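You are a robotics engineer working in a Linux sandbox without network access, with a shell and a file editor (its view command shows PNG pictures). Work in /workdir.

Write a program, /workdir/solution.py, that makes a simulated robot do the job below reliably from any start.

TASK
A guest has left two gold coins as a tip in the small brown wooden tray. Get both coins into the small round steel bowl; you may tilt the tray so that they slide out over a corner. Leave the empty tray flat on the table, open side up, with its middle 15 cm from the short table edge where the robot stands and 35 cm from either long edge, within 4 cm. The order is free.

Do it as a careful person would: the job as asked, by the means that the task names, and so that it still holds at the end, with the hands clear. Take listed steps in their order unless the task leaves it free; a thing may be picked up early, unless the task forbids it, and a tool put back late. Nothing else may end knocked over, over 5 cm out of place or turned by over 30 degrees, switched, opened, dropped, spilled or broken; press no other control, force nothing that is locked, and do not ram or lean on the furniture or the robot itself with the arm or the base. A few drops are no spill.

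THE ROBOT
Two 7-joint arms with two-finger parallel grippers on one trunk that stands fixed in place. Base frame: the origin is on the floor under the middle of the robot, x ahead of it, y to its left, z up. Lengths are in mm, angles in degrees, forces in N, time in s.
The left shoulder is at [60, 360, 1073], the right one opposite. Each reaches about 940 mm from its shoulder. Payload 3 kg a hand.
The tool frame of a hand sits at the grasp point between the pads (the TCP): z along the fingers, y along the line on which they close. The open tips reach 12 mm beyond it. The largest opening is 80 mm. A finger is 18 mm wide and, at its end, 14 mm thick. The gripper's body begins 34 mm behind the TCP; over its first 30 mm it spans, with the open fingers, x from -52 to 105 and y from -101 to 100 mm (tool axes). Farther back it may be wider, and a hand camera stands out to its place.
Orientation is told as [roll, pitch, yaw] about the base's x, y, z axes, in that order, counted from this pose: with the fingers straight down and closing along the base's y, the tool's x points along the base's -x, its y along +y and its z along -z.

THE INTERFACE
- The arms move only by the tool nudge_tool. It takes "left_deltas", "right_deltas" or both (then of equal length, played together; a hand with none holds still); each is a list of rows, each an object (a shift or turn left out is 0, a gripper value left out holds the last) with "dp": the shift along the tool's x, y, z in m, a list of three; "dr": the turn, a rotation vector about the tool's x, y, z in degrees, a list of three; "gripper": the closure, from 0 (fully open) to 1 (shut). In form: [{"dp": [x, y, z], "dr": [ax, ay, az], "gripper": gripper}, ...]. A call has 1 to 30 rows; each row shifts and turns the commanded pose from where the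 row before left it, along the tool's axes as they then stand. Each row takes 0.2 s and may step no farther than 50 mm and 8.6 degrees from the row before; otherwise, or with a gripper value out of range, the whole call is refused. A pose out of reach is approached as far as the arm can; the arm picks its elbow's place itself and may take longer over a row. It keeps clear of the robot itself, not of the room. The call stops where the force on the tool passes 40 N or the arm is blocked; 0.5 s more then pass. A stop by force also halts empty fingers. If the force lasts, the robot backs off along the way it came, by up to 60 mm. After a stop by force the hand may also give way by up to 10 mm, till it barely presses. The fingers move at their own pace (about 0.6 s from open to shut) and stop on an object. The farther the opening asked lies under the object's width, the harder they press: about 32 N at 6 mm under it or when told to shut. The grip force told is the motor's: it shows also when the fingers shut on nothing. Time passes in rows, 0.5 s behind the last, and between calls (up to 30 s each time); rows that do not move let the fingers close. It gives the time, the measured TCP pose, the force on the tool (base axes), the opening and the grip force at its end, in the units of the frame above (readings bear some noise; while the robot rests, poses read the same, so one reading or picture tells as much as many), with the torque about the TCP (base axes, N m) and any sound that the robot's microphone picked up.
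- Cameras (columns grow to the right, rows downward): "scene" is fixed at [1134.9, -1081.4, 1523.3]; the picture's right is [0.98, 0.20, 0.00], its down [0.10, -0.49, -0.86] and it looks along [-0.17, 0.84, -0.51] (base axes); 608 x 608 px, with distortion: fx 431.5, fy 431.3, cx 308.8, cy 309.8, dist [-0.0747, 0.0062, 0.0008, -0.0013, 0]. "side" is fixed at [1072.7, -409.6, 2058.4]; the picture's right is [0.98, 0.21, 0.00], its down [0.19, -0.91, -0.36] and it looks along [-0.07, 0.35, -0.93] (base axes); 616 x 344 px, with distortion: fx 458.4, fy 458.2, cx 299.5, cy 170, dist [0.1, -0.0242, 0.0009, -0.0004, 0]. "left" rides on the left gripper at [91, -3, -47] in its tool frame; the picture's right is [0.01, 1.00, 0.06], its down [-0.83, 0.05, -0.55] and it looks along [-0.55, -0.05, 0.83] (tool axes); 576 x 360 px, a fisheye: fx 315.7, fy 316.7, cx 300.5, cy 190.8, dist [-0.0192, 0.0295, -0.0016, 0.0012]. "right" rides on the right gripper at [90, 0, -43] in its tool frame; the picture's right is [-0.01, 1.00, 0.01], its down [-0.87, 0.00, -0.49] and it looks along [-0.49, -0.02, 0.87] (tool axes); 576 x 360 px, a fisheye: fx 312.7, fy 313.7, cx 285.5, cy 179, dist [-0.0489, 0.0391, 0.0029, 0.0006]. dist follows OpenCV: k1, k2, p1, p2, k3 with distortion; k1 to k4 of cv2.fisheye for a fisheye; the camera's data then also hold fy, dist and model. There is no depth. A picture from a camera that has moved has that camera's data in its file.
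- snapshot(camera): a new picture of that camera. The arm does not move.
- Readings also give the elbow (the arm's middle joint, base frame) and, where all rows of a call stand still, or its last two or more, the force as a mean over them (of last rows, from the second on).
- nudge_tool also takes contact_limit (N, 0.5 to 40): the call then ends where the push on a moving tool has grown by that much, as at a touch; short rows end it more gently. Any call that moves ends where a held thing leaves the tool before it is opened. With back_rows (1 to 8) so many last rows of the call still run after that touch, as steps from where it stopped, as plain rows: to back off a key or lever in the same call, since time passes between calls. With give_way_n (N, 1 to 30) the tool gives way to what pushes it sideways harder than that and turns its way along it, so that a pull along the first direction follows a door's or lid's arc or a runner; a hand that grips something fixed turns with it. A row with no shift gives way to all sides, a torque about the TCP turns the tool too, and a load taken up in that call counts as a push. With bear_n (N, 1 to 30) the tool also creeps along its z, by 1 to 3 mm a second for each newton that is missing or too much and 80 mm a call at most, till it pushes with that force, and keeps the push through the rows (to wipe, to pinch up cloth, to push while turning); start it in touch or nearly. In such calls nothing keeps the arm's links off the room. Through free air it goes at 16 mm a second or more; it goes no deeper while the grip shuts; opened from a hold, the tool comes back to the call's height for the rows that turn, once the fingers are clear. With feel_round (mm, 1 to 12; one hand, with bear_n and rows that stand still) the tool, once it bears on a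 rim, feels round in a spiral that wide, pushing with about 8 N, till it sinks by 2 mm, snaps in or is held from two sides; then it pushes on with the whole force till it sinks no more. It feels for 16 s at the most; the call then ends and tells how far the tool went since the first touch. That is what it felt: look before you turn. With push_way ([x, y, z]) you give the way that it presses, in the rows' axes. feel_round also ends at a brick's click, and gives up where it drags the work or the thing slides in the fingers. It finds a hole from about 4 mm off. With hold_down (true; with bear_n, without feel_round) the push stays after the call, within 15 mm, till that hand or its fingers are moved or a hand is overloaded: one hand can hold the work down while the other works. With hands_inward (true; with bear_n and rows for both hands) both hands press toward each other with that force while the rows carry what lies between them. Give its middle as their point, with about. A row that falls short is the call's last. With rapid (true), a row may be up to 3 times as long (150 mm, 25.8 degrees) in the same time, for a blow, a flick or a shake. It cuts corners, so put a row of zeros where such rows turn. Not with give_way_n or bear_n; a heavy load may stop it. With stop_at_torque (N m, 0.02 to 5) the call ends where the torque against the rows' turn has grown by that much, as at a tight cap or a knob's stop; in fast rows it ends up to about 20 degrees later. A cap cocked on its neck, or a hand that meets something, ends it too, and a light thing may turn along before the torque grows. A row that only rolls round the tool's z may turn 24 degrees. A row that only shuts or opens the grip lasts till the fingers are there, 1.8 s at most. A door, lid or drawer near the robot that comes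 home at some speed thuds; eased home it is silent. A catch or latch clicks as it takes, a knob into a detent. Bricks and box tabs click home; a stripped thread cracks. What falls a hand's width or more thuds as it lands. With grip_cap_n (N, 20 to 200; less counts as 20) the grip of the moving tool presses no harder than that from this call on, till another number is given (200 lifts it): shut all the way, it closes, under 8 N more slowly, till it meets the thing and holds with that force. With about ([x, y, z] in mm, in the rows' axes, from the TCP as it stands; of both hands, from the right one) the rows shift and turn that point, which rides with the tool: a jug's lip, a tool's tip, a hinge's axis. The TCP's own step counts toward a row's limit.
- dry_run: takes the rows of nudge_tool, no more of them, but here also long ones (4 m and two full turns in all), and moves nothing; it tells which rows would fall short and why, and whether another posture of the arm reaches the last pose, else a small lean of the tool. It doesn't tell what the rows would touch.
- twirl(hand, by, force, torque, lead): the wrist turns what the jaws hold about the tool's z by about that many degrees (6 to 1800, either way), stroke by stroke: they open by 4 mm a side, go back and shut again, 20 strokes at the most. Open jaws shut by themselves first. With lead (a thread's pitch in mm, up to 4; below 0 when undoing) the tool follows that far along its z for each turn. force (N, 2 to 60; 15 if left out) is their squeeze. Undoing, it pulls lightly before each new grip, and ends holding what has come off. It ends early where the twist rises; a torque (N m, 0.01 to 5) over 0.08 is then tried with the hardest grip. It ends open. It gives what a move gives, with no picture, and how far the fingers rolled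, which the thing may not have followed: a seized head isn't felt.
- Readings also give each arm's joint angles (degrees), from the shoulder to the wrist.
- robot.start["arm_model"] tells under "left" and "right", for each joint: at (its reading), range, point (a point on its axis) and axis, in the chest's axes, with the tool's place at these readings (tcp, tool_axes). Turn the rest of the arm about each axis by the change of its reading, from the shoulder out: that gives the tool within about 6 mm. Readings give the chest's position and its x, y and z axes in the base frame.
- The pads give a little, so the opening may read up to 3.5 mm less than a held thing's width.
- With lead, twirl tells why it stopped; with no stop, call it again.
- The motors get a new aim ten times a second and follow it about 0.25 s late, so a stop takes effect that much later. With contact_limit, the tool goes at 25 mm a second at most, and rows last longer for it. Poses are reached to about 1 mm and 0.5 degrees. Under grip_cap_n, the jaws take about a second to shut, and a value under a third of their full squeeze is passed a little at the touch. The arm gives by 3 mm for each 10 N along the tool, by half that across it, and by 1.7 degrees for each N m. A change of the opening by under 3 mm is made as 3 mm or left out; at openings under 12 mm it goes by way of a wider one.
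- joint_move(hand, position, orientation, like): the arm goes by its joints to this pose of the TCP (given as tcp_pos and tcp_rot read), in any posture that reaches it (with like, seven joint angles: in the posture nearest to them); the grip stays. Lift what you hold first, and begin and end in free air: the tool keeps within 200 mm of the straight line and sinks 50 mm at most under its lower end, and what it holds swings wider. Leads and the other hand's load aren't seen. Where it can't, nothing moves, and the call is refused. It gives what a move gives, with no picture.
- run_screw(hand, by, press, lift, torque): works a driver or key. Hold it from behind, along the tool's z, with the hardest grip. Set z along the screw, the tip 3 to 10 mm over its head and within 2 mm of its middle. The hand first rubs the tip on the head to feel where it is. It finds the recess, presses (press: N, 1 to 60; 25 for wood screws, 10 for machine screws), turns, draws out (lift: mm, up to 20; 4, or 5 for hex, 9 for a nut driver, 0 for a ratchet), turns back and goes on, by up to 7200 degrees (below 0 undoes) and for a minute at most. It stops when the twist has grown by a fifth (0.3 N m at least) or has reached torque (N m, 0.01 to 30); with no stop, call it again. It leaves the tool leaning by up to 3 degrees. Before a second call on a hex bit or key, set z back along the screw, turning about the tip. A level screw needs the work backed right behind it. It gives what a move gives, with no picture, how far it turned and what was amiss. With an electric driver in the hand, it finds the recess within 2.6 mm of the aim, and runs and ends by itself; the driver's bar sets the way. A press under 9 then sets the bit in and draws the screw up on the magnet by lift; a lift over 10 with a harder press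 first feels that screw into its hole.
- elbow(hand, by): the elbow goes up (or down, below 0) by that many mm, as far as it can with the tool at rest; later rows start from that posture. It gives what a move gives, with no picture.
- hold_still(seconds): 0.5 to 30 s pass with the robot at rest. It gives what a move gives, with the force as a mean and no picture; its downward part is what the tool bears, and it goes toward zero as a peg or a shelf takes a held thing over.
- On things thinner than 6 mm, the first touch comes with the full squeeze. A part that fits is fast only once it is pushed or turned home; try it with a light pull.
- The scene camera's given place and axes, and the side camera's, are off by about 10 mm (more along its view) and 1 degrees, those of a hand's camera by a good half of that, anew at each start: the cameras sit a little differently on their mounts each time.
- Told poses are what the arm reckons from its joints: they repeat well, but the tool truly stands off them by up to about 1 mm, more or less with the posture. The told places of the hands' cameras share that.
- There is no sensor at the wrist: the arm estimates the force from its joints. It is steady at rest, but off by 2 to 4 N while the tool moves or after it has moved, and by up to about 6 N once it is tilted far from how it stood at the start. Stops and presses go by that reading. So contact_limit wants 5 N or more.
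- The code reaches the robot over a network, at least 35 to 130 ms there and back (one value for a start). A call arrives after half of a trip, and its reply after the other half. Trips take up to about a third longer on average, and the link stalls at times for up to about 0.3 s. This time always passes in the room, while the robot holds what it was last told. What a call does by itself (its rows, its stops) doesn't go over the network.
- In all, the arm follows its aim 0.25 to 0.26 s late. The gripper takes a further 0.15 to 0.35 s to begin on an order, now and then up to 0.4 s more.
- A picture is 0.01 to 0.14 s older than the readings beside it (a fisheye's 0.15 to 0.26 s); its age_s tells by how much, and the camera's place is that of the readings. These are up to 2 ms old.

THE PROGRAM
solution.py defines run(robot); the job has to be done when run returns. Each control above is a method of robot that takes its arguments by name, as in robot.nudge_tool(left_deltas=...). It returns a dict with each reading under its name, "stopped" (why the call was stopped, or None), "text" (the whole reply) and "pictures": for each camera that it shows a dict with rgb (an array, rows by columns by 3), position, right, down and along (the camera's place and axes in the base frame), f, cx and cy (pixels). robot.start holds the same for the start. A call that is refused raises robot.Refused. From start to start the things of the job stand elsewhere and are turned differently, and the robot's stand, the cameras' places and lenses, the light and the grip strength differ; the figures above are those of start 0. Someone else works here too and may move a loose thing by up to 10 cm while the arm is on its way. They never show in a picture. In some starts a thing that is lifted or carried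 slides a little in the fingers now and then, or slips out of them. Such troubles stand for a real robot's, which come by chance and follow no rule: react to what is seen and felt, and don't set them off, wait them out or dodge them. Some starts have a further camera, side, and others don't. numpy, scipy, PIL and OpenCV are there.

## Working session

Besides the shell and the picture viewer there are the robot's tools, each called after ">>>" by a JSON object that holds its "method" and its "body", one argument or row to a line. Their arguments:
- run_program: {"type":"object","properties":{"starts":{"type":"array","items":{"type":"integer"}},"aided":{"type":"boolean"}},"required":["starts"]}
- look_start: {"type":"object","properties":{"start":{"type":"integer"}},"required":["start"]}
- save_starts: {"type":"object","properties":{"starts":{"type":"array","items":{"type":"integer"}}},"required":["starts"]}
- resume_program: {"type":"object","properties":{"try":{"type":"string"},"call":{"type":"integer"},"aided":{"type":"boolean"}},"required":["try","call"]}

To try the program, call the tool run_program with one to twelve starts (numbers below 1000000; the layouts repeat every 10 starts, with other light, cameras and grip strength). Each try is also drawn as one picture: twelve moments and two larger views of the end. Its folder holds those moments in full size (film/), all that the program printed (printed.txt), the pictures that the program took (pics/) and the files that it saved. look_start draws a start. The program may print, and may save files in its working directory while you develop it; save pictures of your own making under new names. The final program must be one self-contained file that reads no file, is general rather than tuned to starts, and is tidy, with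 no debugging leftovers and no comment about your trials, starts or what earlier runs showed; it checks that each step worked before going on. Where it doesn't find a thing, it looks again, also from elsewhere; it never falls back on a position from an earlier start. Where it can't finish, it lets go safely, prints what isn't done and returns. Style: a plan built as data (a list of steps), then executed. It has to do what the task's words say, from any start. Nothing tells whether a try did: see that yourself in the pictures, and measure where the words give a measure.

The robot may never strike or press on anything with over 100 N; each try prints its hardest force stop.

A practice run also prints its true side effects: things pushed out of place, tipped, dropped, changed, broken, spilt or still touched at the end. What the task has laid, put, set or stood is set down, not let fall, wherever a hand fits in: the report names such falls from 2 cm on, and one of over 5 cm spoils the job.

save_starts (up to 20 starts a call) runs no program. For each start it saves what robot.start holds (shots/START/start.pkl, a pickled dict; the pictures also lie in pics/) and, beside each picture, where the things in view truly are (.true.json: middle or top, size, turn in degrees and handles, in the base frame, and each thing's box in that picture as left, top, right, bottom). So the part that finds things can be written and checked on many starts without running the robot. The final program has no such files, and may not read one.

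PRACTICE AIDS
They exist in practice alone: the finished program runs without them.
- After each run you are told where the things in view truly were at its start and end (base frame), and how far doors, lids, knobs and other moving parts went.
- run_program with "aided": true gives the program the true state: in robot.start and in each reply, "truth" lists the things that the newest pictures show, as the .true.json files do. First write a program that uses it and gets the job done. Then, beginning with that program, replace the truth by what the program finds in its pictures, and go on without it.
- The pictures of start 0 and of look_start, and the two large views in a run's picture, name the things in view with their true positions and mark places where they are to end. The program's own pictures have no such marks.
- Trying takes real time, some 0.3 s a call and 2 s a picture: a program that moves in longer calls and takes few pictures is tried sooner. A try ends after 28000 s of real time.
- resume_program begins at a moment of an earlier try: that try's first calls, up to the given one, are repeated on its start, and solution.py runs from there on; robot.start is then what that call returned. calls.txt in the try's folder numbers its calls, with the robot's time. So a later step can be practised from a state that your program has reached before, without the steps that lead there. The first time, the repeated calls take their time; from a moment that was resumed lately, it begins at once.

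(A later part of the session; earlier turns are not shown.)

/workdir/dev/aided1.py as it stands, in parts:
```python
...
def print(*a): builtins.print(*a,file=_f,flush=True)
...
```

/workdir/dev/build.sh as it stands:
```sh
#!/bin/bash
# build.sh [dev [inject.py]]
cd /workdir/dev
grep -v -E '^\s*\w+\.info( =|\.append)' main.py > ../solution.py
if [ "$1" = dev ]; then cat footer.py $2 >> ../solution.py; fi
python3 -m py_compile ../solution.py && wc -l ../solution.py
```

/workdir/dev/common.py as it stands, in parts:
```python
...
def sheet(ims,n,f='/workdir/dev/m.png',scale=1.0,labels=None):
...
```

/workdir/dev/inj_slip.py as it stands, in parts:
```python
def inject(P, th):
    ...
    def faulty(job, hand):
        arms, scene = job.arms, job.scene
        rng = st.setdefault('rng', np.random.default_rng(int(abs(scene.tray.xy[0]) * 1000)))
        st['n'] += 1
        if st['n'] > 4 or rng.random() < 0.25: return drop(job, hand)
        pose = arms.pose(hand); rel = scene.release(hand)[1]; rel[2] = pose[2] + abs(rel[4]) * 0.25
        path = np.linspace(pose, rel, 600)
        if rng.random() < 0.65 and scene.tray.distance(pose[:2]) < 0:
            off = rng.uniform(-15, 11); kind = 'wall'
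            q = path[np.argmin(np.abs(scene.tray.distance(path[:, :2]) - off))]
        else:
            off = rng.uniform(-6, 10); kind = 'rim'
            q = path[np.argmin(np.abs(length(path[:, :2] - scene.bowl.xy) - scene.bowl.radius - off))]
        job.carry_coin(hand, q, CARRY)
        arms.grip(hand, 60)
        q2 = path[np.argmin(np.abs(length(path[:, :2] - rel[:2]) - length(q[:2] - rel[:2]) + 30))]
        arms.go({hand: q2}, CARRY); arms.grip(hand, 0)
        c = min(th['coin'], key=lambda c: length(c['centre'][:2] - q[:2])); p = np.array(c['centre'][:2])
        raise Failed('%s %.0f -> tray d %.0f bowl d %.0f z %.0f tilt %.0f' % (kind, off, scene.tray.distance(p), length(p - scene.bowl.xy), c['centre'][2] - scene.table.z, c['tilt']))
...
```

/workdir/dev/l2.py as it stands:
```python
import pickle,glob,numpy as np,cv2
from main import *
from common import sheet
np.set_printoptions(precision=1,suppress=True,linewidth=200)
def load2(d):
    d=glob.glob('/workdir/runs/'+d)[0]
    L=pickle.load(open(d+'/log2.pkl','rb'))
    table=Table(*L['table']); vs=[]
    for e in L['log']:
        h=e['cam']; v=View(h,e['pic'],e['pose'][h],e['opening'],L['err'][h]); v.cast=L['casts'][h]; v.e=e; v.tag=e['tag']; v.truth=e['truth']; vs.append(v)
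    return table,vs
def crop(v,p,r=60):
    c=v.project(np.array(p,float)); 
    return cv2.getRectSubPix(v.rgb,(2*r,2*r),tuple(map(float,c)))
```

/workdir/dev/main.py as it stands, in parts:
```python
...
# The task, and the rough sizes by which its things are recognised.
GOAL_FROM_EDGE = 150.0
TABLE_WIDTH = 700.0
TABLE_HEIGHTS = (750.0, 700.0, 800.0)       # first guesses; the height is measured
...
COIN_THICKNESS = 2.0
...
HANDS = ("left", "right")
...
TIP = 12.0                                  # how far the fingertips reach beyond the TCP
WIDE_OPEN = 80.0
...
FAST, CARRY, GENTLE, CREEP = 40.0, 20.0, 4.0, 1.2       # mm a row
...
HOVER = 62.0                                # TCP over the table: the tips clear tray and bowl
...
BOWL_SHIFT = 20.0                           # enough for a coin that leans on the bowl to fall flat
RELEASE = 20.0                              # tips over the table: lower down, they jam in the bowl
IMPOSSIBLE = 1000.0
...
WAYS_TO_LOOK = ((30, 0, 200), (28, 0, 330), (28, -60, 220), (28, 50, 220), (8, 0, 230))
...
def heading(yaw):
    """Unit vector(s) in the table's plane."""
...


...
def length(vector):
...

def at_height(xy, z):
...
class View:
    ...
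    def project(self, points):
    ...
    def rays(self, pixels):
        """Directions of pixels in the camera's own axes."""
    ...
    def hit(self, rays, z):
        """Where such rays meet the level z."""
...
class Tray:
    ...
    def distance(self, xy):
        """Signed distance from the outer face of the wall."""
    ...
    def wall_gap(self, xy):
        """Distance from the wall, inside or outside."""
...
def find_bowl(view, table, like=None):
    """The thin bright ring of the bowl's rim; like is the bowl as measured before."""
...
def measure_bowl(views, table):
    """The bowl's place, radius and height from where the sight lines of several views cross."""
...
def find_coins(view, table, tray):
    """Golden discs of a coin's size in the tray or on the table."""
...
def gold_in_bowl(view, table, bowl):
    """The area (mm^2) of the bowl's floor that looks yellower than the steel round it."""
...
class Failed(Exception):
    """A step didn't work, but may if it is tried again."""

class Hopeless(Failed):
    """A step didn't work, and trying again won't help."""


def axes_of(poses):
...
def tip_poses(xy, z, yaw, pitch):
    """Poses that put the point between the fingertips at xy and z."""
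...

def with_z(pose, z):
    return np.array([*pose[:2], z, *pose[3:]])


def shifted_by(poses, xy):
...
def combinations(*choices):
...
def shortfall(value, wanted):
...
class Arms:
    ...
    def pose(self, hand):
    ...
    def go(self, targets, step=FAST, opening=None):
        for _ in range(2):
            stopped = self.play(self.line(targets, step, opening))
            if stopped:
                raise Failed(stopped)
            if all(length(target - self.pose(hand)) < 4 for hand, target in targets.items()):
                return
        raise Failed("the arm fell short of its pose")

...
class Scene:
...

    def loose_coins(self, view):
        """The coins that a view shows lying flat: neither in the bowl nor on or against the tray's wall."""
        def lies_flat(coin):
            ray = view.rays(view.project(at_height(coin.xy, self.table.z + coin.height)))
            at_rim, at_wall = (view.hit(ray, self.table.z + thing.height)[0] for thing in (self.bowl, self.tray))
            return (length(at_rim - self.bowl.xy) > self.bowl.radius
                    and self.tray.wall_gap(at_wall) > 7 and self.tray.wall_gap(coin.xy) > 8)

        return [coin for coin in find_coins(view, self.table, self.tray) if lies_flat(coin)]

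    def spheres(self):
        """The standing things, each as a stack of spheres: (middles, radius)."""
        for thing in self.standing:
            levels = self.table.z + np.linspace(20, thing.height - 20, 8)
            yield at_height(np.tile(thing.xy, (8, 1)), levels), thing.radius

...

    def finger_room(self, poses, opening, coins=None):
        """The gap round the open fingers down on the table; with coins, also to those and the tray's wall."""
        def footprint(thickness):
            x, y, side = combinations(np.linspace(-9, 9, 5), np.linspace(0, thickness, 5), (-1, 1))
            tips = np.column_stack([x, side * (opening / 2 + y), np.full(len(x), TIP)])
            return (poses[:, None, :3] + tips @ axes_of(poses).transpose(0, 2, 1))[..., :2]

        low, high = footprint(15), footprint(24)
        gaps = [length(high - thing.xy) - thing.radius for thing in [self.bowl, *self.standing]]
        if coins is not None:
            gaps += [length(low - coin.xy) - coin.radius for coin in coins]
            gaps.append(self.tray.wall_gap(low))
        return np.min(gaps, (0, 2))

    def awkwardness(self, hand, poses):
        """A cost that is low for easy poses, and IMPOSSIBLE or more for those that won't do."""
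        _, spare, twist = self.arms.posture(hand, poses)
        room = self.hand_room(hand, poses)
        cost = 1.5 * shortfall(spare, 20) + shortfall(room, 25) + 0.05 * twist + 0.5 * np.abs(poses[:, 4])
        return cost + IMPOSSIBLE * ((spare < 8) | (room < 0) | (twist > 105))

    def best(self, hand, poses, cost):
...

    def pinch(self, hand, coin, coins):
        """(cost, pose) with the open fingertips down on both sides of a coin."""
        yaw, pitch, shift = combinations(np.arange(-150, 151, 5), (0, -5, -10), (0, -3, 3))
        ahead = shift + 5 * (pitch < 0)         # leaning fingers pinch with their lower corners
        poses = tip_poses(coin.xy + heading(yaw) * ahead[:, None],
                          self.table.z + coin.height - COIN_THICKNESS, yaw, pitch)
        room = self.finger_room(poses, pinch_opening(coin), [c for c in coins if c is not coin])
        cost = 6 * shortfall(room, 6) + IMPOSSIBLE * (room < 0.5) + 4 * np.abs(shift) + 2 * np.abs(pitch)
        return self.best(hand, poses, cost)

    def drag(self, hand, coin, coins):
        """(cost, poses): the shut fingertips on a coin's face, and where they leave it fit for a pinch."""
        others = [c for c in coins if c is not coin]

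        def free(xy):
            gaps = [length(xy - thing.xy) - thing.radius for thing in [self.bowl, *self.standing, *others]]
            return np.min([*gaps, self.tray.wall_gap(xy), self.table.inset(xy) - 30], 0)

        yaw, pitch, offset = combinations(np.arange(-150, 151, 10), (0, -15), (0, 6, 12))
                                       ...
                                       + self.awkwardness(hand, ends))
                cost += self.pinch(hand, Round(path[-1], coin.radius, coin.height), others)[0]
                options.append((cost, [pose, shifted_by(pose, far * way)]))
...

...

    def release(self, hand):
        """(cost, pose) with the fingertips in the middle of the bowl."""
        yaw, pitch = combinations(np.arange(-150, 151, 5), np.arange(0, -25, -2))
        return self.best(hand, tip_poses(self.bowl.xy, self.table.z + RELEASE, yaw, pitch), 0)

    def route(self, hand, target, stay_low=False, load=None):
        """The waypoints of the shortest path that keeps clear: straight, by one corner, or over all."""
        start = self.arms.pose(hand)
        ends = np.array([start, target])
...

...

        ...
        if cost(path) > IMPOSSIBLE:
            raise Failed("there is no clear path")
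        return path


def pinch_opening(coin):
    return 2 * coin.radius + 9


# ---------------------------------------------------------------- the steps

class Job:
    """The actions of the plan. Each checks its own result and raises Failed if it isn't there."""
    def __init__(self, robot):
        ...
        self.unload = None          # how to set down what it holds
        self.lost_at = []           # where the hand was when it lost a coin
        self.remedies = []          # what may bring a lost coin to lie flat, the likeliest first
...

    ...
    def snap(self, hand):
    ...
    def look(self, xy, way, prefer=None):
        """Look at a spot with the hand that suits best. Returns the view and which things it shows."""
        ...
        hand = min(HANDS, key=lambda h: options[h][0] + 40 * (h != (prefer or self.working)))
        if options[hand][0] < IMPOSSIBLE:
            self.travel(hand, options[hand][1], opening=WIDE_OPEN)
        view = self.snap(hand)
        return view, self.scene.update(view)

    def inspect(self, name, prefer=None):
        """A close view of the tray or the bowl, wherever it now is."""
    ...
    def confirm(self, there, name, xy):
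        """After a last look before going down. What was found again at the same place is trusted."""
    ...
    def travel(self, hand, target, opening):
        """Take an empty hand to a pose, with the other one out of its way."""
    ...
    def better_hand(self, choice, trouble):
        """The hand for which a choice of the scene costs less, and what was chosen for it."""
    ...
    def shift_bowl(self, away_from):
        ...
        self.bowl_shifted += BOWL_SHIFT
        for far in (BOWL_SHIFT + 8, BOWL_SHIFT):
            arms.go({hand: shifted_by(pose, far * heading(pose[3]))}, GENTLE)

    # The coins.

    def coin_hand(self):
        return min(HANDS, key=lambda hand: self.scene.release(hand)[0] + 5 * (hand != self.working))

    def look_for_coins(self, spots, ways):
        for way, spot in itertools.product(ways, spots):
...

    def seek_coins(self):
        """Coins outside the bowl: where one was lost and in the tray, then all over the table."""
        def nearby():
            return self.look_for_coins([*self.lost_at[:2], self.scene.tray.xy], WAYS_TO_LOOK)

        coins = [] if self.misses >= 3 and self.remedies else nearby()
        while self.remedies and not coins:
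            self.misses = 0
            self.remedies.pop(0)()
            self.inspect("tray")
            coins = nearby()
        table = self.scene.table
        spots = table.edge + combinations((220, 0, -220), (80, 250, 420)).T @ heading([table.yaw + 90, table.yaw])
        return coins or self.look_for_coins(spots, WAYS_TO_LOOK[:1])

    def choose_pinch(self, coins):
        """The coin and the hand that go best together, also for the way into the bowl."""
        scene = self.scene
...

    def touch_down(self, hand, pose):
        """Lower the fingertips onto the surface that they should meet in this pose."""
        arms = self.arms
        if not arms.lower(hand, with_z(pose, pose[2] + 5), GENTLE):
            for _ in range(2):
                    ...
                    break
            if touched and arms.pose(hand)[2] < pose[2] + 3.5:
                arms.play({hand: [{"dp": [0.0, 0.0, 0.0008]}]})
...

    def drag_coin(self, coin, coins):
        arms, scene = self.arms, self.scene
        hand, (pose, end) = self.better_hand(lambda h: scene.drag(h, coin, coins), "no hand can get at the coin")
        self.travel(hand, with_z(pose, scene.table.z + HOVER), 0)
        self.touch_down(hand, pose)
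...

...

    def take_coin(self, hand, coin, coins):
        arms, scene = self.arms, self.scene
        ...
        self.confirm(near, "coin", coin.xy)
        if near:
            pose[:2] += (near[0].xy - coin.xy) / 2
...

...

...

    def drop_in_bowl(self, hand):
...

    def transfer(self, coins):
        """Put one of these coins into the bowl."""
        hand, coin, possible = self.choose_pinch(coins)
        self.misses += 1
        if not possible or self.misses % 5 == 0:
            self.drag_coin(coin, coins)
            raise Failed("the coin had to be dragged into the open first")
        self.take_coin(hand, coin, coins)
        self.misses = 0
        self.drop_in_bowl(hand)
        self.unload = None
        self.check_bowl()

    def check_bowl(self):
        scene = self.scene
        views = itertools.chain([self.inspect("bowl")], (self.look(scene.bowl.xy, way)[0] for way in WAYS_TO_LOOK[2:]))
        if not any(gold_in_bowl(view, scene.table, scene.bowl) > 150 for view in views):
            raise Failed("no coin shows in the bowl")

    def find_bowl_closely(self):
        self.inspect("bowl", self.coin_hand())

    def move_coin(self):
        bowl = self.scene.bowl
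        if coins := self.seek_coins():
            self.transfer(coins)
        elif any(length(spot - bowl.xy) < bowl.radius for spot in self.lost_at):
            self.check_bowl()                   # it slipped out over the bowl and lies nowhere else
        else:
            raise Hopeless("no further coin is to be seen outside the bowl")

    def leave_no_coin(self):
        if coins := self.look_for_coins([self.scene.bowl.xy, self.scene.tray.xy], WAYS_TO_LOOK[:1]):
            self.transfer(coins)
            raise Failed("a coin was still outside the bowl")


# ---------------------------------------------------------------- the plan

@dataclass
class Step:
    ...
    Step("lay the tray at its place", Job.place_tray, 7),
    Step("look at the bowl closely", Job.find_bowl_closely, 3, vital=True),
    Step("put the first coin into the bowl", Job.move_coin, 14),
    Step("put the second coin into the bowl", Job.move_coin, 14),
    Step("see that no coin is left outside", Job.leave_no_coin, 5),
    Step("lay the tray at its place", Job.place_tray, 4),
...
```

View /workdir/dev/m.png

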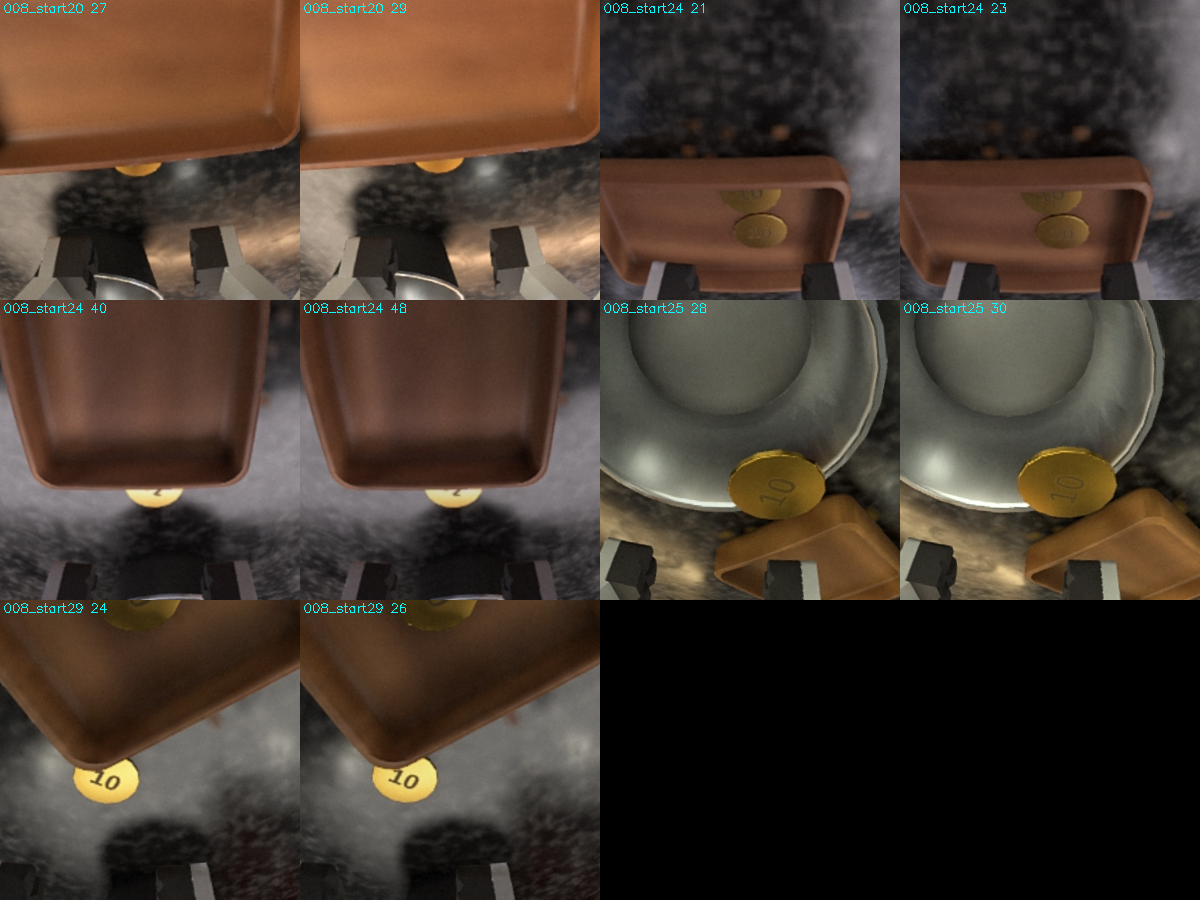

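```bash
cd /workdir/dev && cat > ed.py <<'E'
s=open('main.py').read()
def rep(a,b):
    global s
    assert s.count(a)==1,(s.count(a),a)
    s=s.replace(a,b)
def between(a,b,new):
    global s
    i=s.index(a); j=s.index(b,i)
    s=s[:i]+new+s[j:]
def save(): open('main.py','w').write(s)
E
cat > edit2.py <<'E'
from ed import *
between('    def loose_coins(','    def spheres(','''    def in_the_open(self, view, coin):
        """Whether the line of sight to a coin passes clear of the bowl and of the tray's wall."""
        ray = view.rays(view.project(at_height(coin.xy, self.table.z + coin.height)))
        at_rim, at_wall = (view.hit(ray, self.table.z + thing.height)[0] for thing in (self.bowl, self.tray))
        return (length(at_rim - self.bowl.xy) > self.bowl.radius + 5
                and self.tray.wall_gap(np.linspace(coin.xy, at_wall, 8)).min() > 7)

    def loose_coins(self, view):
        """The coins that a view shows lying flat: not in the bowl, nor on or against a wall."""
        return [coin for coin in find_coins(view, self.table, self.tray) if self.in_the_open(view, coin)]

''')
between('    def finger_room(','    def awkwardness(','''    def finger_room(self, poses, opening, coins=None):
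        """The gap round the fingers down on the table; with coins, also to those and the tray's wall."""
        def footprint(thickness):
            x, y = combinations(np.linspace(-9, 9, 5), np.linspace(-1, 1, 17) * (opening / 2 + thickness))
            return on_tool(poses, x, y, TIP)[..., :2]

        low, high = footprint(15), footprint(24)
        gaps = [length(high - thing.xy) - thing.radius for thing in [self.bowl, *self.standing]]
        if coins is not None:
            gaps += [length(low - coin.xy) - coin.radius for coin in coins]
            gaps.append(self.tray.wall_gap(low))
        return np.min(gaps, (0, 2))

    def camera_room(self, poses):
        """The gap under the camera, which comes low when the fingers lean ahead."""
        points = on_tool(poses, *combinations((60, 105), (-25, 0, 25)), -36)
        under = np.maximum(self.tray.height * (self.tray.distance(points[..., :2]) < 10),
                           self.bowl.height * (length(points[..., :2] - self.bowl.xy) < self.bowl.radius + 10))
        return np.min(points[..., 2] - self.table.z - under, 1)

''')
rep('((spare < 8) | (room < 0) | (twist > 105))','((spare < 8) | (room < 0) | (twist > 105) | (self.camera_room(poses) < 4))')
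rep('''def with_z(pose, z):''','''def on_tool(poses, x, y, z):
    """Where points given in the tool's axes are, for each of these poses."""
    return poses[:, None, :3] + at_height(np.column_stack([x, y]), z) @ axes_of(poses).transpose(0, 2, 1)


def with_z(pose, z):''')
between('    def pinch(','    def drag(','''    def pinch(self, hand, coin, others, opening):
        """(cost, pose) with the open fingertips down on both sides of a coin."""
        yaw, pitch, shift = combinations(np.arange(-150, 151, 5), (0, -5, -10), (0, -3, 3))
        ahead = shift + 5 * (pitch < 0)         # leaning fingers pinch with their lower corners
        poses = tip_poses(coin.xy + heading(yaw) * ahead[:, None],
                          self.table.z + coin.height - COIN_THICKNESS, yaw, pitch)
        room = self.finger_room(poses, opening, others)
        cost = 6 * shortfall(room, 6) + IMPOSSIBLE * (room < 1.5) + 4 * np.abs(shift) + 2 * np.abs(pitch)
        return self.best(hand, poses, cost)

''')
rep('''    def drag(self, hand, coin, coins):''','''    def drag(self, hand, coin, others, opening):''')
rep('''        others = [c for c in coins if c is not coin]

        def free(xy):''','''        def free(xy):''')
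rep('coin.height), others)[0]','coin.height), others, opening)[0]')
between('    def release(','    def route(','''    def release(self, hand):
        """(cost, pose) with the fingertips low in the middle of the bowl, or, if that is too far, over its near half."""
        yaw, pitch, far = combinations(np.arange(-150, 151, 5), np.arange(0, -37, -2), (0, 1))
        poses = tip_poses(self.bowl.xy - heading(yaw) * 15 * far[:, None],
                          self.table.z + np.where(far, self.bowl.height + 10, RELEASE), yaw, pitch)
        return self.best(hand, poses, np.where(far, 60, IMPOSSIBLE * (pitch < -24)))

''')
rep('''def pinch_opening(coin):
    return 2 * coin.radius + 9


''','')
rep('''        if options[hand][0] < IMPOSSIBLE:
            self.travel(hand, options[hand][1], opening=WIDE_OPEN)
''','''        try:
            if options[hand][0] < IMPOSSIBLE:
                self.travel(hand, options[hand][1], opening=WIDE_OPEN)
        except OutOfReach:
            pass                                # the view from where the hand has got to may do
''')
rep('''class Hopeless(Failed):''','''class OutOfReach(Failed):
    """The arm can't get to a pose."""


class Hopeless(Failed):''')
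rep('raise Failed("the arm fell short of its pose")','raise OutOfReach("the arm fell short of its pose")')
rep('raise Failed("there is no clear path")','raise OutOfReach("there is no clear path")')
rep('''        self.lost_at = []    ''','''        self.delivered = 0          # coins in the bowl
        self.lost_at = []    ''')
between('    def seek_coins(','    def touch_down(','''    def seek_coins(self):
        """Coins outside the bowl: in the tray and where one was lost, then all over the table."""
        scene, table = self.scene, self.scene.table

        def nearby():
            return (scene.loose_coins(self.inspect("tray", self.coin_hand()))
                    or self.look_for_coins([*self.lost_at[:1], scene.tray.xy], WAYS_TO_LOOK))

        coins = [] if self.misses >= 4 and self.remedies else nearby()
        while self.remedies and not coins:
            self.misses = 0
            self.remedies.pop(0)()
            coins = nearby()
        spots = table.edge + combinations((220, 0, -220), (80, 250, 420)).T @ heading([table.yaw + 90, table.yaw])
        return coins or self.look_for_coins(spots, WAYS_TO_LOOK[:1])

''')
rep('''        for far in (BOWL_SHIFT + 8, BOWL_SHIFT):
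            arms.go({hand: shifted_by(pose, far * heading(pose[3]))}, GENTLE)
''','''        for far in (BOWL_SHIFT + 8, BOWL_SHIFT):
            arms.go({hand: shifted_by(pose, far * heading(pose[3]))}, GENTLE)
        self.inspect("bowl")
''')
rep('pose[2] + 5), GENTLE)','pose[2] + 7), GENTLE)')
rep('< pose[2] + 3.5:','< pose[2] + 6:')
rep('''    def drag_coin(self, coin, coins):
        arms, scene = self.arms, self.scene
        hand, (pose, end) = self.better_hand(lambda h: scene.drag(h, coin, coins), "no hand can get at the coin")
''','''    def drag_coin(self, coin, others, opening):
        arms, scene = self.arms, self.scene
        hand, (pose, end) = self.better_hand(lambda h: scene.drag(h, coin, others, opening),
                                             "no hand can get at the coin")
''')
between('    def take_coin(','        if near:','''    def take_coin(self, hand, coin, pose, opening):
        arms, scene = self.arms, self.scene
        self.travel(hand, with_z(pose, scene.table.z + HOVER), opening)
        view = self.snap(hand)
        near = [c for c in scene.loose_coins(view) if length(c.xy - coin.xy) < 5]
        self.confirm(near or not scene.in_the_open(view, coin), "coin", coin.xy)
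''')
between('    def transfer(','# ---------------------------------------------------------------- the plan','''    def transfer(self, coins):
        """Put the nearest of these coins into the bowl. After misses, vary the coin and the way to take it."""
        scene = self.scene
        others = sorted(coins, key=lambda c: length(c.xy - scene.bowl.xy))
        coin = others.pop(self.misses // 3 % len(others))
        opening = 2 * coin.radius + 9 + 5 * (self.misses % 2)
        pinches = {hand: scene.pinch(hand, coin, others, opening) for hand in HANDS}
        hand = min(HANDS, key=lambda h: pinches[h][0] + min(self.bowl_cost(h), IMPOSSIBLE / 2))
        self.misses += 1
        if pinches[hand][0] >= IMPOSSIBLE or self.misses % 3 == 0:
            self.drag_coin(coin, others, opening)
            raise Failed("the coin had to be dragged into the open first")
        self.take_coin(hand, coin, pinches[hand][1], opening)
        self.misses = 0
        if self.delivered + len(coins) >= COINS:
            self.lost_at, self.remedies = [], []
        self.drop_in_bowl(hand)
        self.unload = None
        if not self.bowl_shows_gold(WAYS_TO_LOOK[2:]):
            raise Failed("no coin shows in the bowl")
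        self.delivered += 1

    def bowl_shows_gold(self, further_ways=()):
        scene = self.scene
        views = itertools.chain([self.inspect("bowl", self.coin_hand())],
                                (self.look(scene.bowl.xy, way)[0] for way in further_ways))
        return any(gold_in_bowl(view, scene.table, scene.bowl) > 150 for view in views)

    def fill_bowl(self):
        scene = self.scene
        if self.bowl_shows_gold() and self.lost_at:
            self.delivered = max(self.delivered, 1)
        while self.delivered < COINS:
            lost_over_bowl = any(length(spot - scene.bowl.xy) < scene.bowl.radius for spot in self.lost_at)
            if coins := self.seek_coins():
                self.transfer(coins)
            elif lost_over_bowl and self.bowl_shows_gold():
                return                          # it lies nowhere else, so it has fallen in
            else:
                raise Hopeless("no further coin is to be seen outside the bowl")

    def leave_no_coin(self):
        if coins := self.look_for_coins([self.scene.bowl.xy, self.scene.tray.xy], WAYS_TO_LOOK[:1]):
            self.transfer(coins)
            raise Failed("a coin was still outside the bowl")


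''')
between('    def coin_hand(','    def look_for_coins(','''    def bowl_cost(self, hand):
        return self.scene.release(hand)[0] + 5 * (hand != self.working)

    def coin_hand(self):
        return min(HANDS, key=self.bowl_cost)

''')
between('    Step("look at the bowl closely"','    Step("see that no coin','''    Step("put both coins into the bowl", Job.fill_bowl, 24),
''')
rep('''GOAL_FROM_EDGE = 150.0
''','''COINS = 2
GOAL_FROM_EDGE = 150.0
''')
save()
E
python3 edit2.py && sed -i 's/arms.go({hand: q2}, CARRY); arms.grip(hand, 0)/arms.go({hand: with_z(q, q[2] + 12)}, CARRY); arms.go({hand: with_z(q2, q2[2] + 12)}, CARRY); arms.grip(hand, 0)/; s/rng.uniform(-15, 11)/rng.uniform(-10, 5)/; s/rng.uniform(-6, 10)/rng.uniform(-7, 3)/' inj_slip.py && ./build.sh dev inj_slip.py && python3 -m pyflakes main.py
```

```text
1448 ../solution.py
python3.13: No module named pyflakes
```

>>> {"method": "run_program", "body": {
  "starts": [30,31,32,33,34,35,36,37,38,39],
  "aided": true
}}

```text
start 30: the program ran to its end; ended at 441 s after 295 calls; force stops 0; side effects: none; picture: runs/009_start30/film.png
truly, at the start (base frame, mm): coin middle [698.0, -236.0, 754.0], turned -5.0 degrees; small steel bowl middle [666.0, 103.0, 767.0], turned 5.0 degrees; coin middle [751.0, -240.0, 754.0], turned -5.0 degrees; bill tray middle [725.0, -238.0, 760.0], turned -5.0 degrees; first aisle table top [1069.0, -75.0, 749.0], turned -5.0 degrees; nozzle cap middle [867.0, -107.0, 936.0], turned 33.0 degrees; jar cap middle [936.0, 6.0, 822.0], turned 67.0 degrees; ketchup bottle middle [867.0, -107.0, 829.0], turned 33.0 degrees
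truly, at the end (base frame, mm): coin middle [665.0, 106.0, 755.0], turned -51.0 degrees; small steel bowl middle [674.0, 120.0, 767.0], turned 2.0 degrees; coin middle [672.0, 119.0, 754.0], turned -42.0 degrees; bill tray middle [621.0, -38.0, 760.0], turned -6.0 degrees; first aisle table top [1069.0, -75.0, 749.0], turned -5.0 degrees
put both coins into the bowl: rim -1 -> tray d 32 bowl d 66 z 1 tilt 180
put both coins into the bowl: rim -6 -> tray d 83 bowl d 17 z 6 tilt 7
   shift_bowl [594.9 -36.1]
   tilt_tray [0.1 1. ]
   tilt_tray [-1.   0.1]
   tilt_tray [0.1 1. ]
Done: both coins are in the bowl, and the tray lies at its place.
goal [620.  -39.2] z 749.4 cpu 57 pics 114

start 31: the program ran to its end; ended at 104 s after 75 calls; force stops 0; side effects: none; picture: runs/009_start31/film.png
truly, at the start (base frame, mm): coin middle [686.0, -220.0, 753.0], turned -5.0 degrees; small steel bowl middle [770.0, 4.0, 767.0], turned 13.0 degrees; coin middle [734.0, -224.0, 753.0], turned -5.0 degrees; bill tray middle [710.0, -222.0, 759.0], turned -5.0 degrees; first aisle table top [1054.0, -59.0, 748.0], turned -5.0 degrees; nozzle cap middle [870.0, -27.0, 935.0], turned -11.0 degrees; ketchup bottle middle [870.0, -27.0, 828.0], turned -11.0 degrees
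truly, at the end (base frame, mm): coin middle [768.0, 4.0, 753.0], turned -81.0 degrees; small steel bowl middle [770.0, 4.0, 767.0], turned 13.0 degrees; coin middle [632.0, -23.0, 753.0], turned -5.0 degrees; bill tray middle [609.0, -21.0, 759.0], turned -5.0 degrees; first aisle table top [1054.0, -59.0, 748.0], turned -5.0 degrees
put both coins into the bowl: wall 4 -> tray d -36 bowl d 137 z 4 tilt 0
Done: both coins are in the bowl, and the tray lies at its place.
goal [604.6 -22. ] z 749.2 cpu 13 pics 28

start 32: the program ran to its end; ended at 496 s after 328 calls; force stops 0; side effects: none; picture: runs/009_start32/film.png
truly, at the start (base frame, mm): coin middle [718.0, -101.0, 747.0], turned 4.0 degrees; small steel bowl middle [793.0, 219.0, 760.0], turned -64.0 degrees; coin middle [769.0, -98.0, 747.0], turned 4.0 degrees; bill tray middle [743.0, -100.0, 753.0], turned 4.0 degrees; first aisle table top [1061.0, 111.0, 741.0], turned 4.0 degrees; nozzle cap middle [866.0, 45.0, 928.0], turned -14.0 degrees; ketchup bottle middle [866.0, 45.0, 821.0], turned -14.0 degrees; jar cap middle [952.0, 36.0, 815.0], turned 176.0 degrees
truly, at the end (base frame, mm): coin middle [811.0, 231.0, 746.0], turned 27.0 degrees; small steel bowl middle [809.0, 231.0, 760.0], turned -66.0 degrees; coin middle [784.0, 217.0, 758.0], turned -170.0 degrees; bill tray middle [612.0, 82.0, 753.0], turned 4.0 degrees; first aisle table top [1061.0, 111.0, 741.0], turned 4.0 degrees
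put both coins into the bowl: rim 3 -> tray d 90 bowl d 60 z 0 tilt 180
put both coins into the bowl: wall -7 -> tray d -22 bowl d 179 z 5 tilt 180
put both coins into the bowl: the coin had to be dragged into the open first
put both coins into the bowl: rim -5 -> tray d 112 bowl d 37 z 37 tilt 180
   shift_bowl [747.7 186.1]
   tilt_tray [1.  0.1]
   tilt_tray [-0.1  1. ]
   tilt_tray [1.  0.1]
Done: both coins are in the bowl, and the tray lies at its place.
goal [612.3  82. ] z 741.8 cpu 59 pics 119

start 33: the program ran to its end; ended at 116 s after 76 calls; force stops 0; side effects: none; picture: runs/009_start33/film.png
truly, at the start (base frame, mm): coin middle [671.0, -124.0, 756.0], turned -2.0 degrees; small steel bowl middle [774.0, 136.0, 769.0], turned 163.0 degrees; coin middle [725.0, -126.0, 756.0], turned -2.0 degrees; bill tray middle [698.0, -125.0, 762.0], turned -2.0 degrees; nozzle cap middle [850.0, 24.0, 938.0], turned -63.0 degrees; ketchup bottle middle [850.0, 24.0, 831.0], turned -63.0 degrees; jar cap middle [946.0, 151.0, 824.0], turned 46.0 degrees; chilli flakes jar middle [946.0, 151.0, 782.0], turned 46.0 degrees; fork middle [1004.0, 72.0, 831.0], turned 138.0 degrees; jar cap middle [943.0, 0.0, 824.0], turned -147.0 degrees
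truly, at the end (base frame, mm): coin middle [773.0, 136.0, 756.0], turned 4.0 degrees; small steel bowl middle [774.0, 136.0, 769.0], turned 163.0 degrees; coin middle [738.0, 122.0, 788.0], turned 3.0 degrees; bill tray middle [585.0, 68.0, 762.0], turned -2.0 degrees; first aisle table top [1034.0, 54.0, 751.0], turned -2.0 degrees
put both coins into the bowl: rim -5 -> tray d 84 bowl d 38 z 38 tilt 0
Done: both coins are in the bowl, and the tray lies at its place.
goal [585.6  67.9] z 750.5 cpu 13 pics 28

start 34: the program ran to its end; ended at 162 s after 115 calls; force stops 0; side effects: none; picture: runs/009_start34/film.png
truly, at the start (base frame, mm): coin middle [684.0, -218.0, 743.0], turned -5.0 degrees; small steel bowl middle [775.0, 75.0, 757.0], turned 67.0 degrees; coin middle [731.0, -223.0, 743.0], turned -5.0 degrees; bill tray middle [708.0, -221.0, 749.0], turned -5.0 degrees; first aisle table top [1053.0, -61.0, 738.0], turned -5.0 degrees; nozzle cap middle [884.0, 5.0, 925.0], turned -54.0 degrees
truly, at the end (base frame, mm): coin middle [775.0, 75.0, 746.0], turned 21.0 degrees; small steel bowl middle [775.0, 75.0, 757.0], turned 67.0 degrees; coin middle [775.0, 75.0, 744.0], turned 178.0 degrees; bill tray middle [605.0, -21.0, 749.0], turned -5.0 degrees; first aisle table top [1053.0, -61.0, 738.0], turned -5.0 degrees
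put both coins into the bowl: wall 4 -> tray d 4 bowl d 122 z 42 tilt 0
see that no coin is left outside: a coin was still outside the bowl
Done: both coins are in the bowl, and the tray lies at its place.
goal [605.6 -21.3] z 738.5 cpu 17 pics 44

start 35: the program ran to its end; ended at 376 s after 247 calls; force stops 0; side effects: none; picture: runs/009_start35/film.png
truly, at the start (base frame, mm): coin middle [676.0, -76.0, 755.0], turned 5.0 degrees; small steel bowl middle [719.0, 72.0, 769.0], turned -12.0 degrees; coin middle [725.0, -72.0, 755.0], turned 5.0 degrees; bill tray middle [701.0, -74.0, 761.0], turned 5.0 degrees; nozzle cap middle [813.0, 174.0, 937.0], turned 10.0 degrees; ketchup bottle middle [813.0, 174.0, 830.0], turned 10.0 degrees; jar cap middle [896.0, 196.0, 824.0], turned 89.0 degrees; jar cap middle [896.0, 33.0, 824.0], turned 154.0 degrees; chilli flakes jar middle [896.0, 196.0, 781.0], turned 89.0 degrees; fork middle [980.0, 160.0, 829.0], turned 144.0 degrees; spoon middle [1000.0, 117.0, 834.0], turned -95.0 degrees; oregano jar middle [896.0, 33.0, 781.0], turned 154.0 degrees; spoon middle [1027.0, 155.0, 834.0], turned 25.0 degrees
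truly, at the end (base frame, mm): coin middle [718.0, 73.0, 757.0], turned -136.0 degrees; small steel bowl middle [719.0, 72.0, 769.0], turned -12.0 degrees; coin middle [717.0, 73.0, 755.0], turned 0.0 degrees; bill tray middle [565.0, 104.0, 761.0], turned 4.0 degrees; first aisle table top [1012.0, 145.0, 750.0], turned 5.0 degrees; nozzle cap middle [813.0, 174.0, 937.0], turned 10.0 degrees
put both coins into the bowl: wall -5 -> tray d -20 bowl d 106 z 4 tilt 180
put both coins into the bowl: the coin had to be dragged into the open first
put both coins into the bowl: wall -4 -> tray d -3 bowl d 92 z 22 tilt 180
   tilt_tray [1.  0.1]
put both coins into the bowl: the coin had to be dragged into the open first
put both coins into the bowl: wall 1 -> tray d -3 bowl d 133 z 22 tilt 180
   tilt_tray [1.  0.1]
put both coins into the bowl: the coin had to be dragged into the open first
Done: both coins are in the bowl, and the tray lies at its place.
goal [565.6 104.3] z 750.8 cpu 37 pics 78

start 36: the program ran to its end; ended at 194 s after 125 calls; force stops 0; side effects: none; picture: runs/009_start36/film.png
truly, at the start (base frame, mm): coin middle [640.0, -208.0, 747.0], turned -4.0 degrees; small steel bowl middle [787.0, 61.0, 760.0], turned -103.0 degrees; coin middle [693.0, -211.0, 747.0], turned -4.0 degrees; bill tray middle [666.0, -209.0, 754.0], turned -4.0 degrees; first aisle table top [1008.0, -43.0, 742.0], turned -4.0 degrees; nozzle cap middle [830.0, -49.0, 929.0], turned 7.0 degrees; ketchup bottle middle [830.0, -49.0, 822.0], turned 7.0 degrees; jar cap middle [902.0, 40.0, 816.0], turned 101.0 degrees; chilli flakes jar middle [902.0, 40.0, 773.0], turned 101.0 degrees; fork middle [981.0, -2.0, 824.0], turned 139.0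 degrees; jar cap middle [914.0, -70.0, 816.0], turned -161.0 degrees; oregano jar middle [914.0, -70.0, 773.0], turned -161.0 degrees; spoon middle [997.0, -48.0, 826.0], turned -100.0 degrees; spoon middle [1028.0, -11.0, 826.0], turned 20.0 degrees; cutlery holder middle [1002.0, -21.0, 800.0], turned 0.0 degrees
truly, at the end (base frame, mm): coin middle [786.0, 62.0, 747.0], turned 74.0 degrees; small steel bowl middle [785.0, 60.0, 760.0], turned -103.0 degrees; coin middle [759.0, 47.0, 759.0], turned -56.0 degrees; bill tray middle [561.0, -11.0, 754.0], turned -4.0 degrees; first aisle table top [1008.0, -43.0, 742.0], turned -4.0 degrees
put both coins into the bowl: wall -7 -> tray d -31 bowl d 197 z 5 tilt 180
put both coins into the bowl: wall 5 -> tray d 35 bowl d 129 z 1 tilt 0
put both coins into the bowl: rim -5 -> tray d 121 bowl d 37 z 38 tilt 15
put both coins into the bowl: wall 3 -> tray d 78 bowl d 98 z 1 tilt 0
Done: both coins are in the bowl, and the tray lies at its place.
goal [560.9 -11.1] z 741.7 cpu 18 pics 37

start 37: the program ran to its end; ended at 223 s after 144 calls; force stops 0; side effects: none; picture: runs/009_start37/film.png
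truly, at the start (base frame, mm): coin middle [722.0, -105.0, 751.0], turned 2.0 degrees; small steel bowl middle [662.0, 209.0, 765.0], turned -20.0 degrees; coin middle [772.0, -103.0, 751.0], turned 2.0 degrees; bill tray middle [747.0, -104.0, 757.0], turned 2.0 degrees; nozzle cap middle [860.0, 135.0, 933.0], turned -31.0 degrees; ketchup bottle middle [860.0, 135.0, 826.0], turned -31.0 degrees
truly, at the end (base frame, mm): coin middle [664.0, 219.0, 753.0], turned 11.0 degrees; small steel bowl middle [665.0, 218.0, 765.0], turned -17.0 degrees; coin middle [664.0, 218.0, 751.0], turned 61.0 degrees; bill tray middle [619.0, 82.0, 757.0], turned 2.0 degrees; first aisle table top [1070.0, 98.0, 746.0], turned 2.0 degrees
put both coins into the bowl: rim 1 -> tray d 33 bowl d 50 z 2 tilt 180
put both coins into the bowl: rim 1 -> tray d 35 bowl d 49 z 2 tilt 0
put both coins into the bowl: rim -1 -> tray d 38 bowl d 55 z 2 tilt 180
put both coins into the bowl: rim -2 -> tray d 40 bowl d 52 z 2 tilt 180
see that no coin is left outside: a coin was still outside the bowl
Done: both coins are in the bowl, and the tray lies at its place.
goal [619.2  81.8] z 745.5 cpu 19 pics 41

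start 38: the program ran to its end; ended at 233 s after 155 calls; force stops 0; side effects: none; picture: runs/009_start38/film.png
truly, at the start (base frame, mm): coin middle [695.0, -124.0, 756.0], turned 1.0 degrees; small steel bowl middle [771.0, 88.0, 769.0], turned 125.0 degrees; coin middle [749.0, -123.0, 756.0], turned 1.0 degrees; bill tray middle [722.0, -123.0, 762.0], turned 1.0 degrees; first aisle table top [1049.0, 71.0, 750.0], turned 1.0 degrees; nozzle cap middle [886.0, 22.0, 937.0], turned -13.0 degrees; ketchup bottle middle [886.0, 22.0, 830.0], turned -13.0 degrees
truly, at the end (base frame, mm): coin middle [744.0, 28.0, 757.0], turned -15.0 degrees; small steel bowl middle [745.0, 27.0, 769.0], turned 123.0 degrees; coin middle [737.0, 25.0, 755.0], turned -106.0 degrees; bill tray middle [600.0, 66.0, 762.0], turned 1.0 degrees; first aisle table top [1049.0, 71.0, 750.0], turned 1.0 degrees
put both coins into the bowl: wall -8 -> tray d -33 bowl d 134 z 6 tilt 180
put both coins into the bowl: wall -4 -> tray d -18 bowl d 98 z 6 tilt 0
put both coins into the bowl: the coin had to be dragged into the open first
put both coins into the bowl: wall -7 -> tray d -33 bowl d 111 z 6 tilt 180
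put both coins into the bowl: wall -9 -> tray d -29 bowl d 108 z 6 tilt 0
Done: both coins are in the bowl, and the tray lies at its place.
goal [599.7  64.3] z 750.0 cpu 20 pics 44

start 39: the program ran to its end; ended at 149 s after 98 calls; force stops 0; side effects: none; picture: runs/009_start39/film.png
truly, at the start (base frame, mm): coin middle [714.0, -122.0, 746.0], turned 0.0 degrees; small steel bowl middle [800.0, -12.0, 759.0], turned 108.0 degrees; coin middle [765.0, -122.0, 746.0], turned 0.0 degrees; bill tray middle [739.0, -122.0, 752.0], turned 0.0 degrees; first aisle table top [1069.0, 68.0, 741.0], turned 0.0 degrees; nozzle cap middle [907.0, 40.0, 928.0], turned -28.0 degrees
truly, at the end (base frame, mm): coin middle [800.0, -10.0, 748.0], turned -165.0 degrees; small steel bowl middle [800.0, -11.0, 759.0], turned 106.0 degrees; coin middle [798.0, -12.0, 746.0], turned -12.0 degrees; bill tray middle [622.0, 69.0, 752.0], turned -1.0 degrees; first aisle table top [1069.0, 68.0, 741.0], turned 0.0 degrees
put both coins into the bowl: rim -1 -> tray d 70 bowl d 49 z 1 tilt 180
Done: both coins are in the bowl, and the tray lies at its place.
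goal [619.4  68. ] z 741.1 cpu 16 pics 35
```

```bash
cd /workdir/dev && cut -c1-170 ../runs/009_start31/trace.txt | tail -62 | grep -v touch_down; cat > t_gold.py <<'E'
from l2 import *
import sys,os
ims=[];lab=[]
for d in sorted(glob.glob('/workdir/runs/'+sys.argv[1])):
    d=os.path.basename(d)
    t,vs=load2(d)
    b=measure_bowl(vs[:10],t); out=[]; last=None
    for i,v in enumerate(vs):
        if 'bowl_shows_gold' in v.tag or 'check_bowl' in v.tag or 'closely' in v.tag:
            b=find_bowl(v,t,b) or b
            n=sum(length(c['centre'][:2]-b.xy)<33 for c in v.truth['coin'])
            g=gold_in_bowl(v,t,b); out.append(f'{n}:{g}')
            if (n,g>150)!=last:
                ims.append(crop(v,at_height(b.xy,t.z+25),90)); lab.append(f'{d[-2:]} {i} n{n} g{g}')
            last=(n,g>150)
    print(d,*out)
sheet(ims,8,labels=lab)
E
python3 t_gold.py '009_*'
```

```text
24 place_tray/carry_tray/go r 33.0 [601.9, -61.7, 781.0] [-0.1, -5.1] Fz -1.0 w 3.0 
      > coin [585.0, -19.0, 764.0] -5.0 0
      > coin [632.0, -23.0, 764.0] -5.0 0
      > bill tray [608.0, -21.0, 770.0] -5.0 0
25 place_tray/carry_tray/let_go/set_down/lower r 36.0 [601.8, -61.5, 769.5] [-0.2, -5.1] Fz 3.2 w 3.0 
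      > coin [585.0, -19.0, 753.0] -5.0 0
      > coin [632.0, -23.0, 753.0] -5.0 0
      > bill tray [608.0, -21.0, 759.0] -5.0 0
26 place_tray/carry_tray/let_go/set_down/grip r 37.5 [601.5, -61.8, 767.8] [-0.2, -5.1] Fz 0.2 w 22.1 
27 place_tray/carry_tray/let_go/rise/go r 39.3 [601.6, -61.4, 811.3] [0.0, -5.1] Fz -1.7 w 22.1 
28 place_tray/inspect/look/travel/go r 41.3 [684.4, -218.9, 913.7] [0.1, -4.7] Fz -0.7 w 79.4 
   see 14 False [769.   4.] [(215, 867, -27), (88, 968, 28), (88, 934, -136)]
30 place_tray/inspect/look/travel/go r 43.1 [624.7, -212.3, 1044.2] [0.0, -4.7] Fz 0.1 w 79.4 
   see 15 (array([607.1, -19. ]), -5, array([125.7,  88.1])) [769.4   5.1] [(215, 867, -27), (88, 968, 28), (88, 934, -136)]
32 place_tray/inspect/look/travel/go r 45.4 [584.0, -14.4, 914.4] [-0.2, -4.4] Fz -0.9 w 79.4 
   see 16 (array([607.4, -20.3]), -6, array([123.6,  85. ])) [767.7   4.1] [(215, 867, -27), (88, 968, 28), (88, 934, -136)]
34 bowl_shows_gold/inspect/look/travel/go r 47.6 [744.4, 7.3, 914.1] [0.2, -4.8] Fz -0.1 w 79.4 
   see 17 False [769.7   4.9] [(215, 867, -27), (88, 968, 28), (88, 934, -136), (88, 992, 29)]
36 nearby/inspect/look/travel/go r 49.7 [584.0, -16.3, 913.9] [-0.2, -4.4] Fz -0.2 w 79.4 
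   see 18 (array([606.9, -19.8]), -5, array([123.1,  85.2])) [766.5   4.7] [(215, 867, -27), (88, 968, 28), (88, 934, -136), (88, 992, 29)]
38 fill_bowl/transfer/take_coin/travel/go r 52.1 [582.2, -17.9, 811.6] [-0.1, 29.9] Fz -1.6 w 35.1 
43 fill_bowl/transfer/take_coin/grip r 60.1 [583.9, -17.7, 764.3] [-0.1, 30.2] Fz 3.1 w 24.6 
44 fill_bowl/transfer/take_coin/carry_coin/go r 61.9 [582.9, -19.0, 803.5] [0.4, 30.1] Fz -0.8 w 24.6 
      > coin [583.0, -19.0, 792.0] -6.0 1
45 fill_bowl/transfer/faulty/carry_coin/go r 63.6 [674.3, -7.0, 804.4] [-2.8, 12.6] Fz -1.1 w 24.6 
      > coin [675.0, -7.0, 793.0] -23.0 3
46 fill_bowl/transfer/faulty/grip r 65.2 [674.3, -7.1, 804.4] [-2.8, 12.6] Fz -0.8 w 59.7 
      > coin [722.0, -37.0, 749.0] -51.0 0
47 fill_bowl/transfer/faulty/go r 66.1 [674.3, -7.4, 816.0] [-2.8, 12.6] Fz -0.8 w 59.7 
48 fill_bowl/transfer/faulty/go r 67.3 [704.1, -2.9, 816.6] [-3.7, 6.7] Fz -0.5 w 59.7 
49 fill_bowl/transfer/faulty/grip r 69.2 [704.1, -3.0, 816.7] [-3.8, 6.7] Fz -0.5 w 0.0 
50 bowl_shows_gold/inspect/look/travel/go r 70.7 [741.9, 8.6, 914.4] [-0.2, -4.6] Fz -1.2 w 79.9 
   see 20 False [769.8   4.7] [(215, 867, -27), (88, 968, 28), (88, 934, -136), (88, 992, 29)]
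52 nearby/inspect/look/travel/go r 72.7 [583.7, -15.8, 914.7] [0.0, -4.6] Fz -0.6 w 79.9 
   see 21 (array([608.1, -20.6]), -5, array([123.2,  84.8])) [766.5   4.5] [(215, 867, -27), (88, 968, 28), (88, 934, -136), (88, 992, 29)]
54 fill_bowl/transfer/take_coin/travel/go r 75.1 [719.3, -36.9, 810.8] [0.2, 24.8] Fz -0.8 w 35.6 
59 fill_bowl/transfer/take_coin/grip r 83.3 [719.6, -36.7, 760.6] [-0.2, 25.3] Fz 1.3 w 24.3 
60 fill_bowl/transfer/take_coin/carry_coin/go r 85.1 [719.1, -37.7, 803.3] [0.2, 24.8] Fz -2.1 w 24.3 
      > coin [720.0, -37.0, 792.0] -51.0 0
61 transfer/faulty/drop_in_bowl/carry_coin/go r 86.7 [765.5, 5.2, 805.5] [-5.9, -4.7] Fz -0.3 w 24.3 
      > coin [768.0, 5.0, 795.0] -81.0 6
63 fill_bowl/transfer/faulty/drop_in_bowl/lower r 88.9 [765.6, 3.9, 781.0] [-5.9, -5.2] Fz -1.1 w 24.3 
      > coin [768.0, 4.0, 770.0] -81.0 6
64 fill_bowl/transfer/faulty/drop_in_bowl/grip r 90.5 [765.6, 3.8, 780.9] [-5.9, -5.2] Fz -0.9 w 30.2 
      > coin [768.0, 4.0, 753.0] -81.0 0
65 fill_bowl/transfer/faulty/drop_in_bowl/grip r 92.2 [765.6, 3.9, 780.9] [-5.9, -5.2] Fz -1.1 w 14.3 
66 inspect/look/travel/rise/go r 93.9 [764.9, 4.1, 811.5] [-5.9, -5.2] Fz -1.4 w 14.3 
67 bowl_shows_gold/inspect/look/travel/go r 95.2 [743.7, 8.7, 914.8] [-0.1, -4.6] Fz 0.5 w 79.9 
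   see 24 False [770.    5.4] [(215, 867, -27), (88, 968, 28), (88, 934, -136), (88, 992, 29)]
69 leave_no_coin/look_for_coins/look/travel/go r 96.5 [747.1, 8.9, 913.7] [-0.1, -4.6] Fz 0.2 w 79.9 
   see 25 False [768.3   4.8] [(215, 867, -27), (88, 968, 28), (88, 934, -136), (88, 992, 29)]
71 leave_no_coin/look_for_coins/look/travel/go r 98.8 [584.4, -16.9, 914.5] [0.1, -4.7] Fz -0.5 w 79.9 
   see 26 (array([607.9, -20.3]), -5, array([123.2,  84.9])) [766.5   4.8] [(215, 867, -27), (88, 968, 28), (88, 934, -136), (88, 992, 29)]
73 place_tray/inspect/look/travel/go r 100.3 [584.8, -15.7, 914.3] [0.2, -4.6] Fz -0.6 w 79.9 
   see 27 (array([607.8, -20.5]), -5, array([123.3,  84.8])) [767.2   4.6] [(215, 867, -27), (88, 968, 28), (88, 934, -136), (88, 992, 29)]
75 clear_hands/park/go r 103.5 [468.9, -371.3, 1081.9] [-10.5, 34.9] Fz -1.0 w 79.9 
009_start30 0:0 0:0 1:532 2:903 2:914
009_start31 0:623 0:625 1:1161
009_start32 0:0 0:0 0:0 0:0 1:674 1:1164 2:737
009_start33 0:0 0:547 1:1137
009_start34 0:257 0:235 1:1045 2:768
009_start35 0:0 1:394 1:451 1:500 1:411 1:341 1:453 1:469 2:415
009_start36 0:0 0:0 0:0 0:381 0:394 2:705
009_start37 0:134 0:124 0:147 0:61 0:156 1:688 2:771
009_start38 0:0 0:0 0:0 0:0 0:0 0:0 0:0 1:460 2:740
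009_start39 0:0 1:620 1:625 2:765
```

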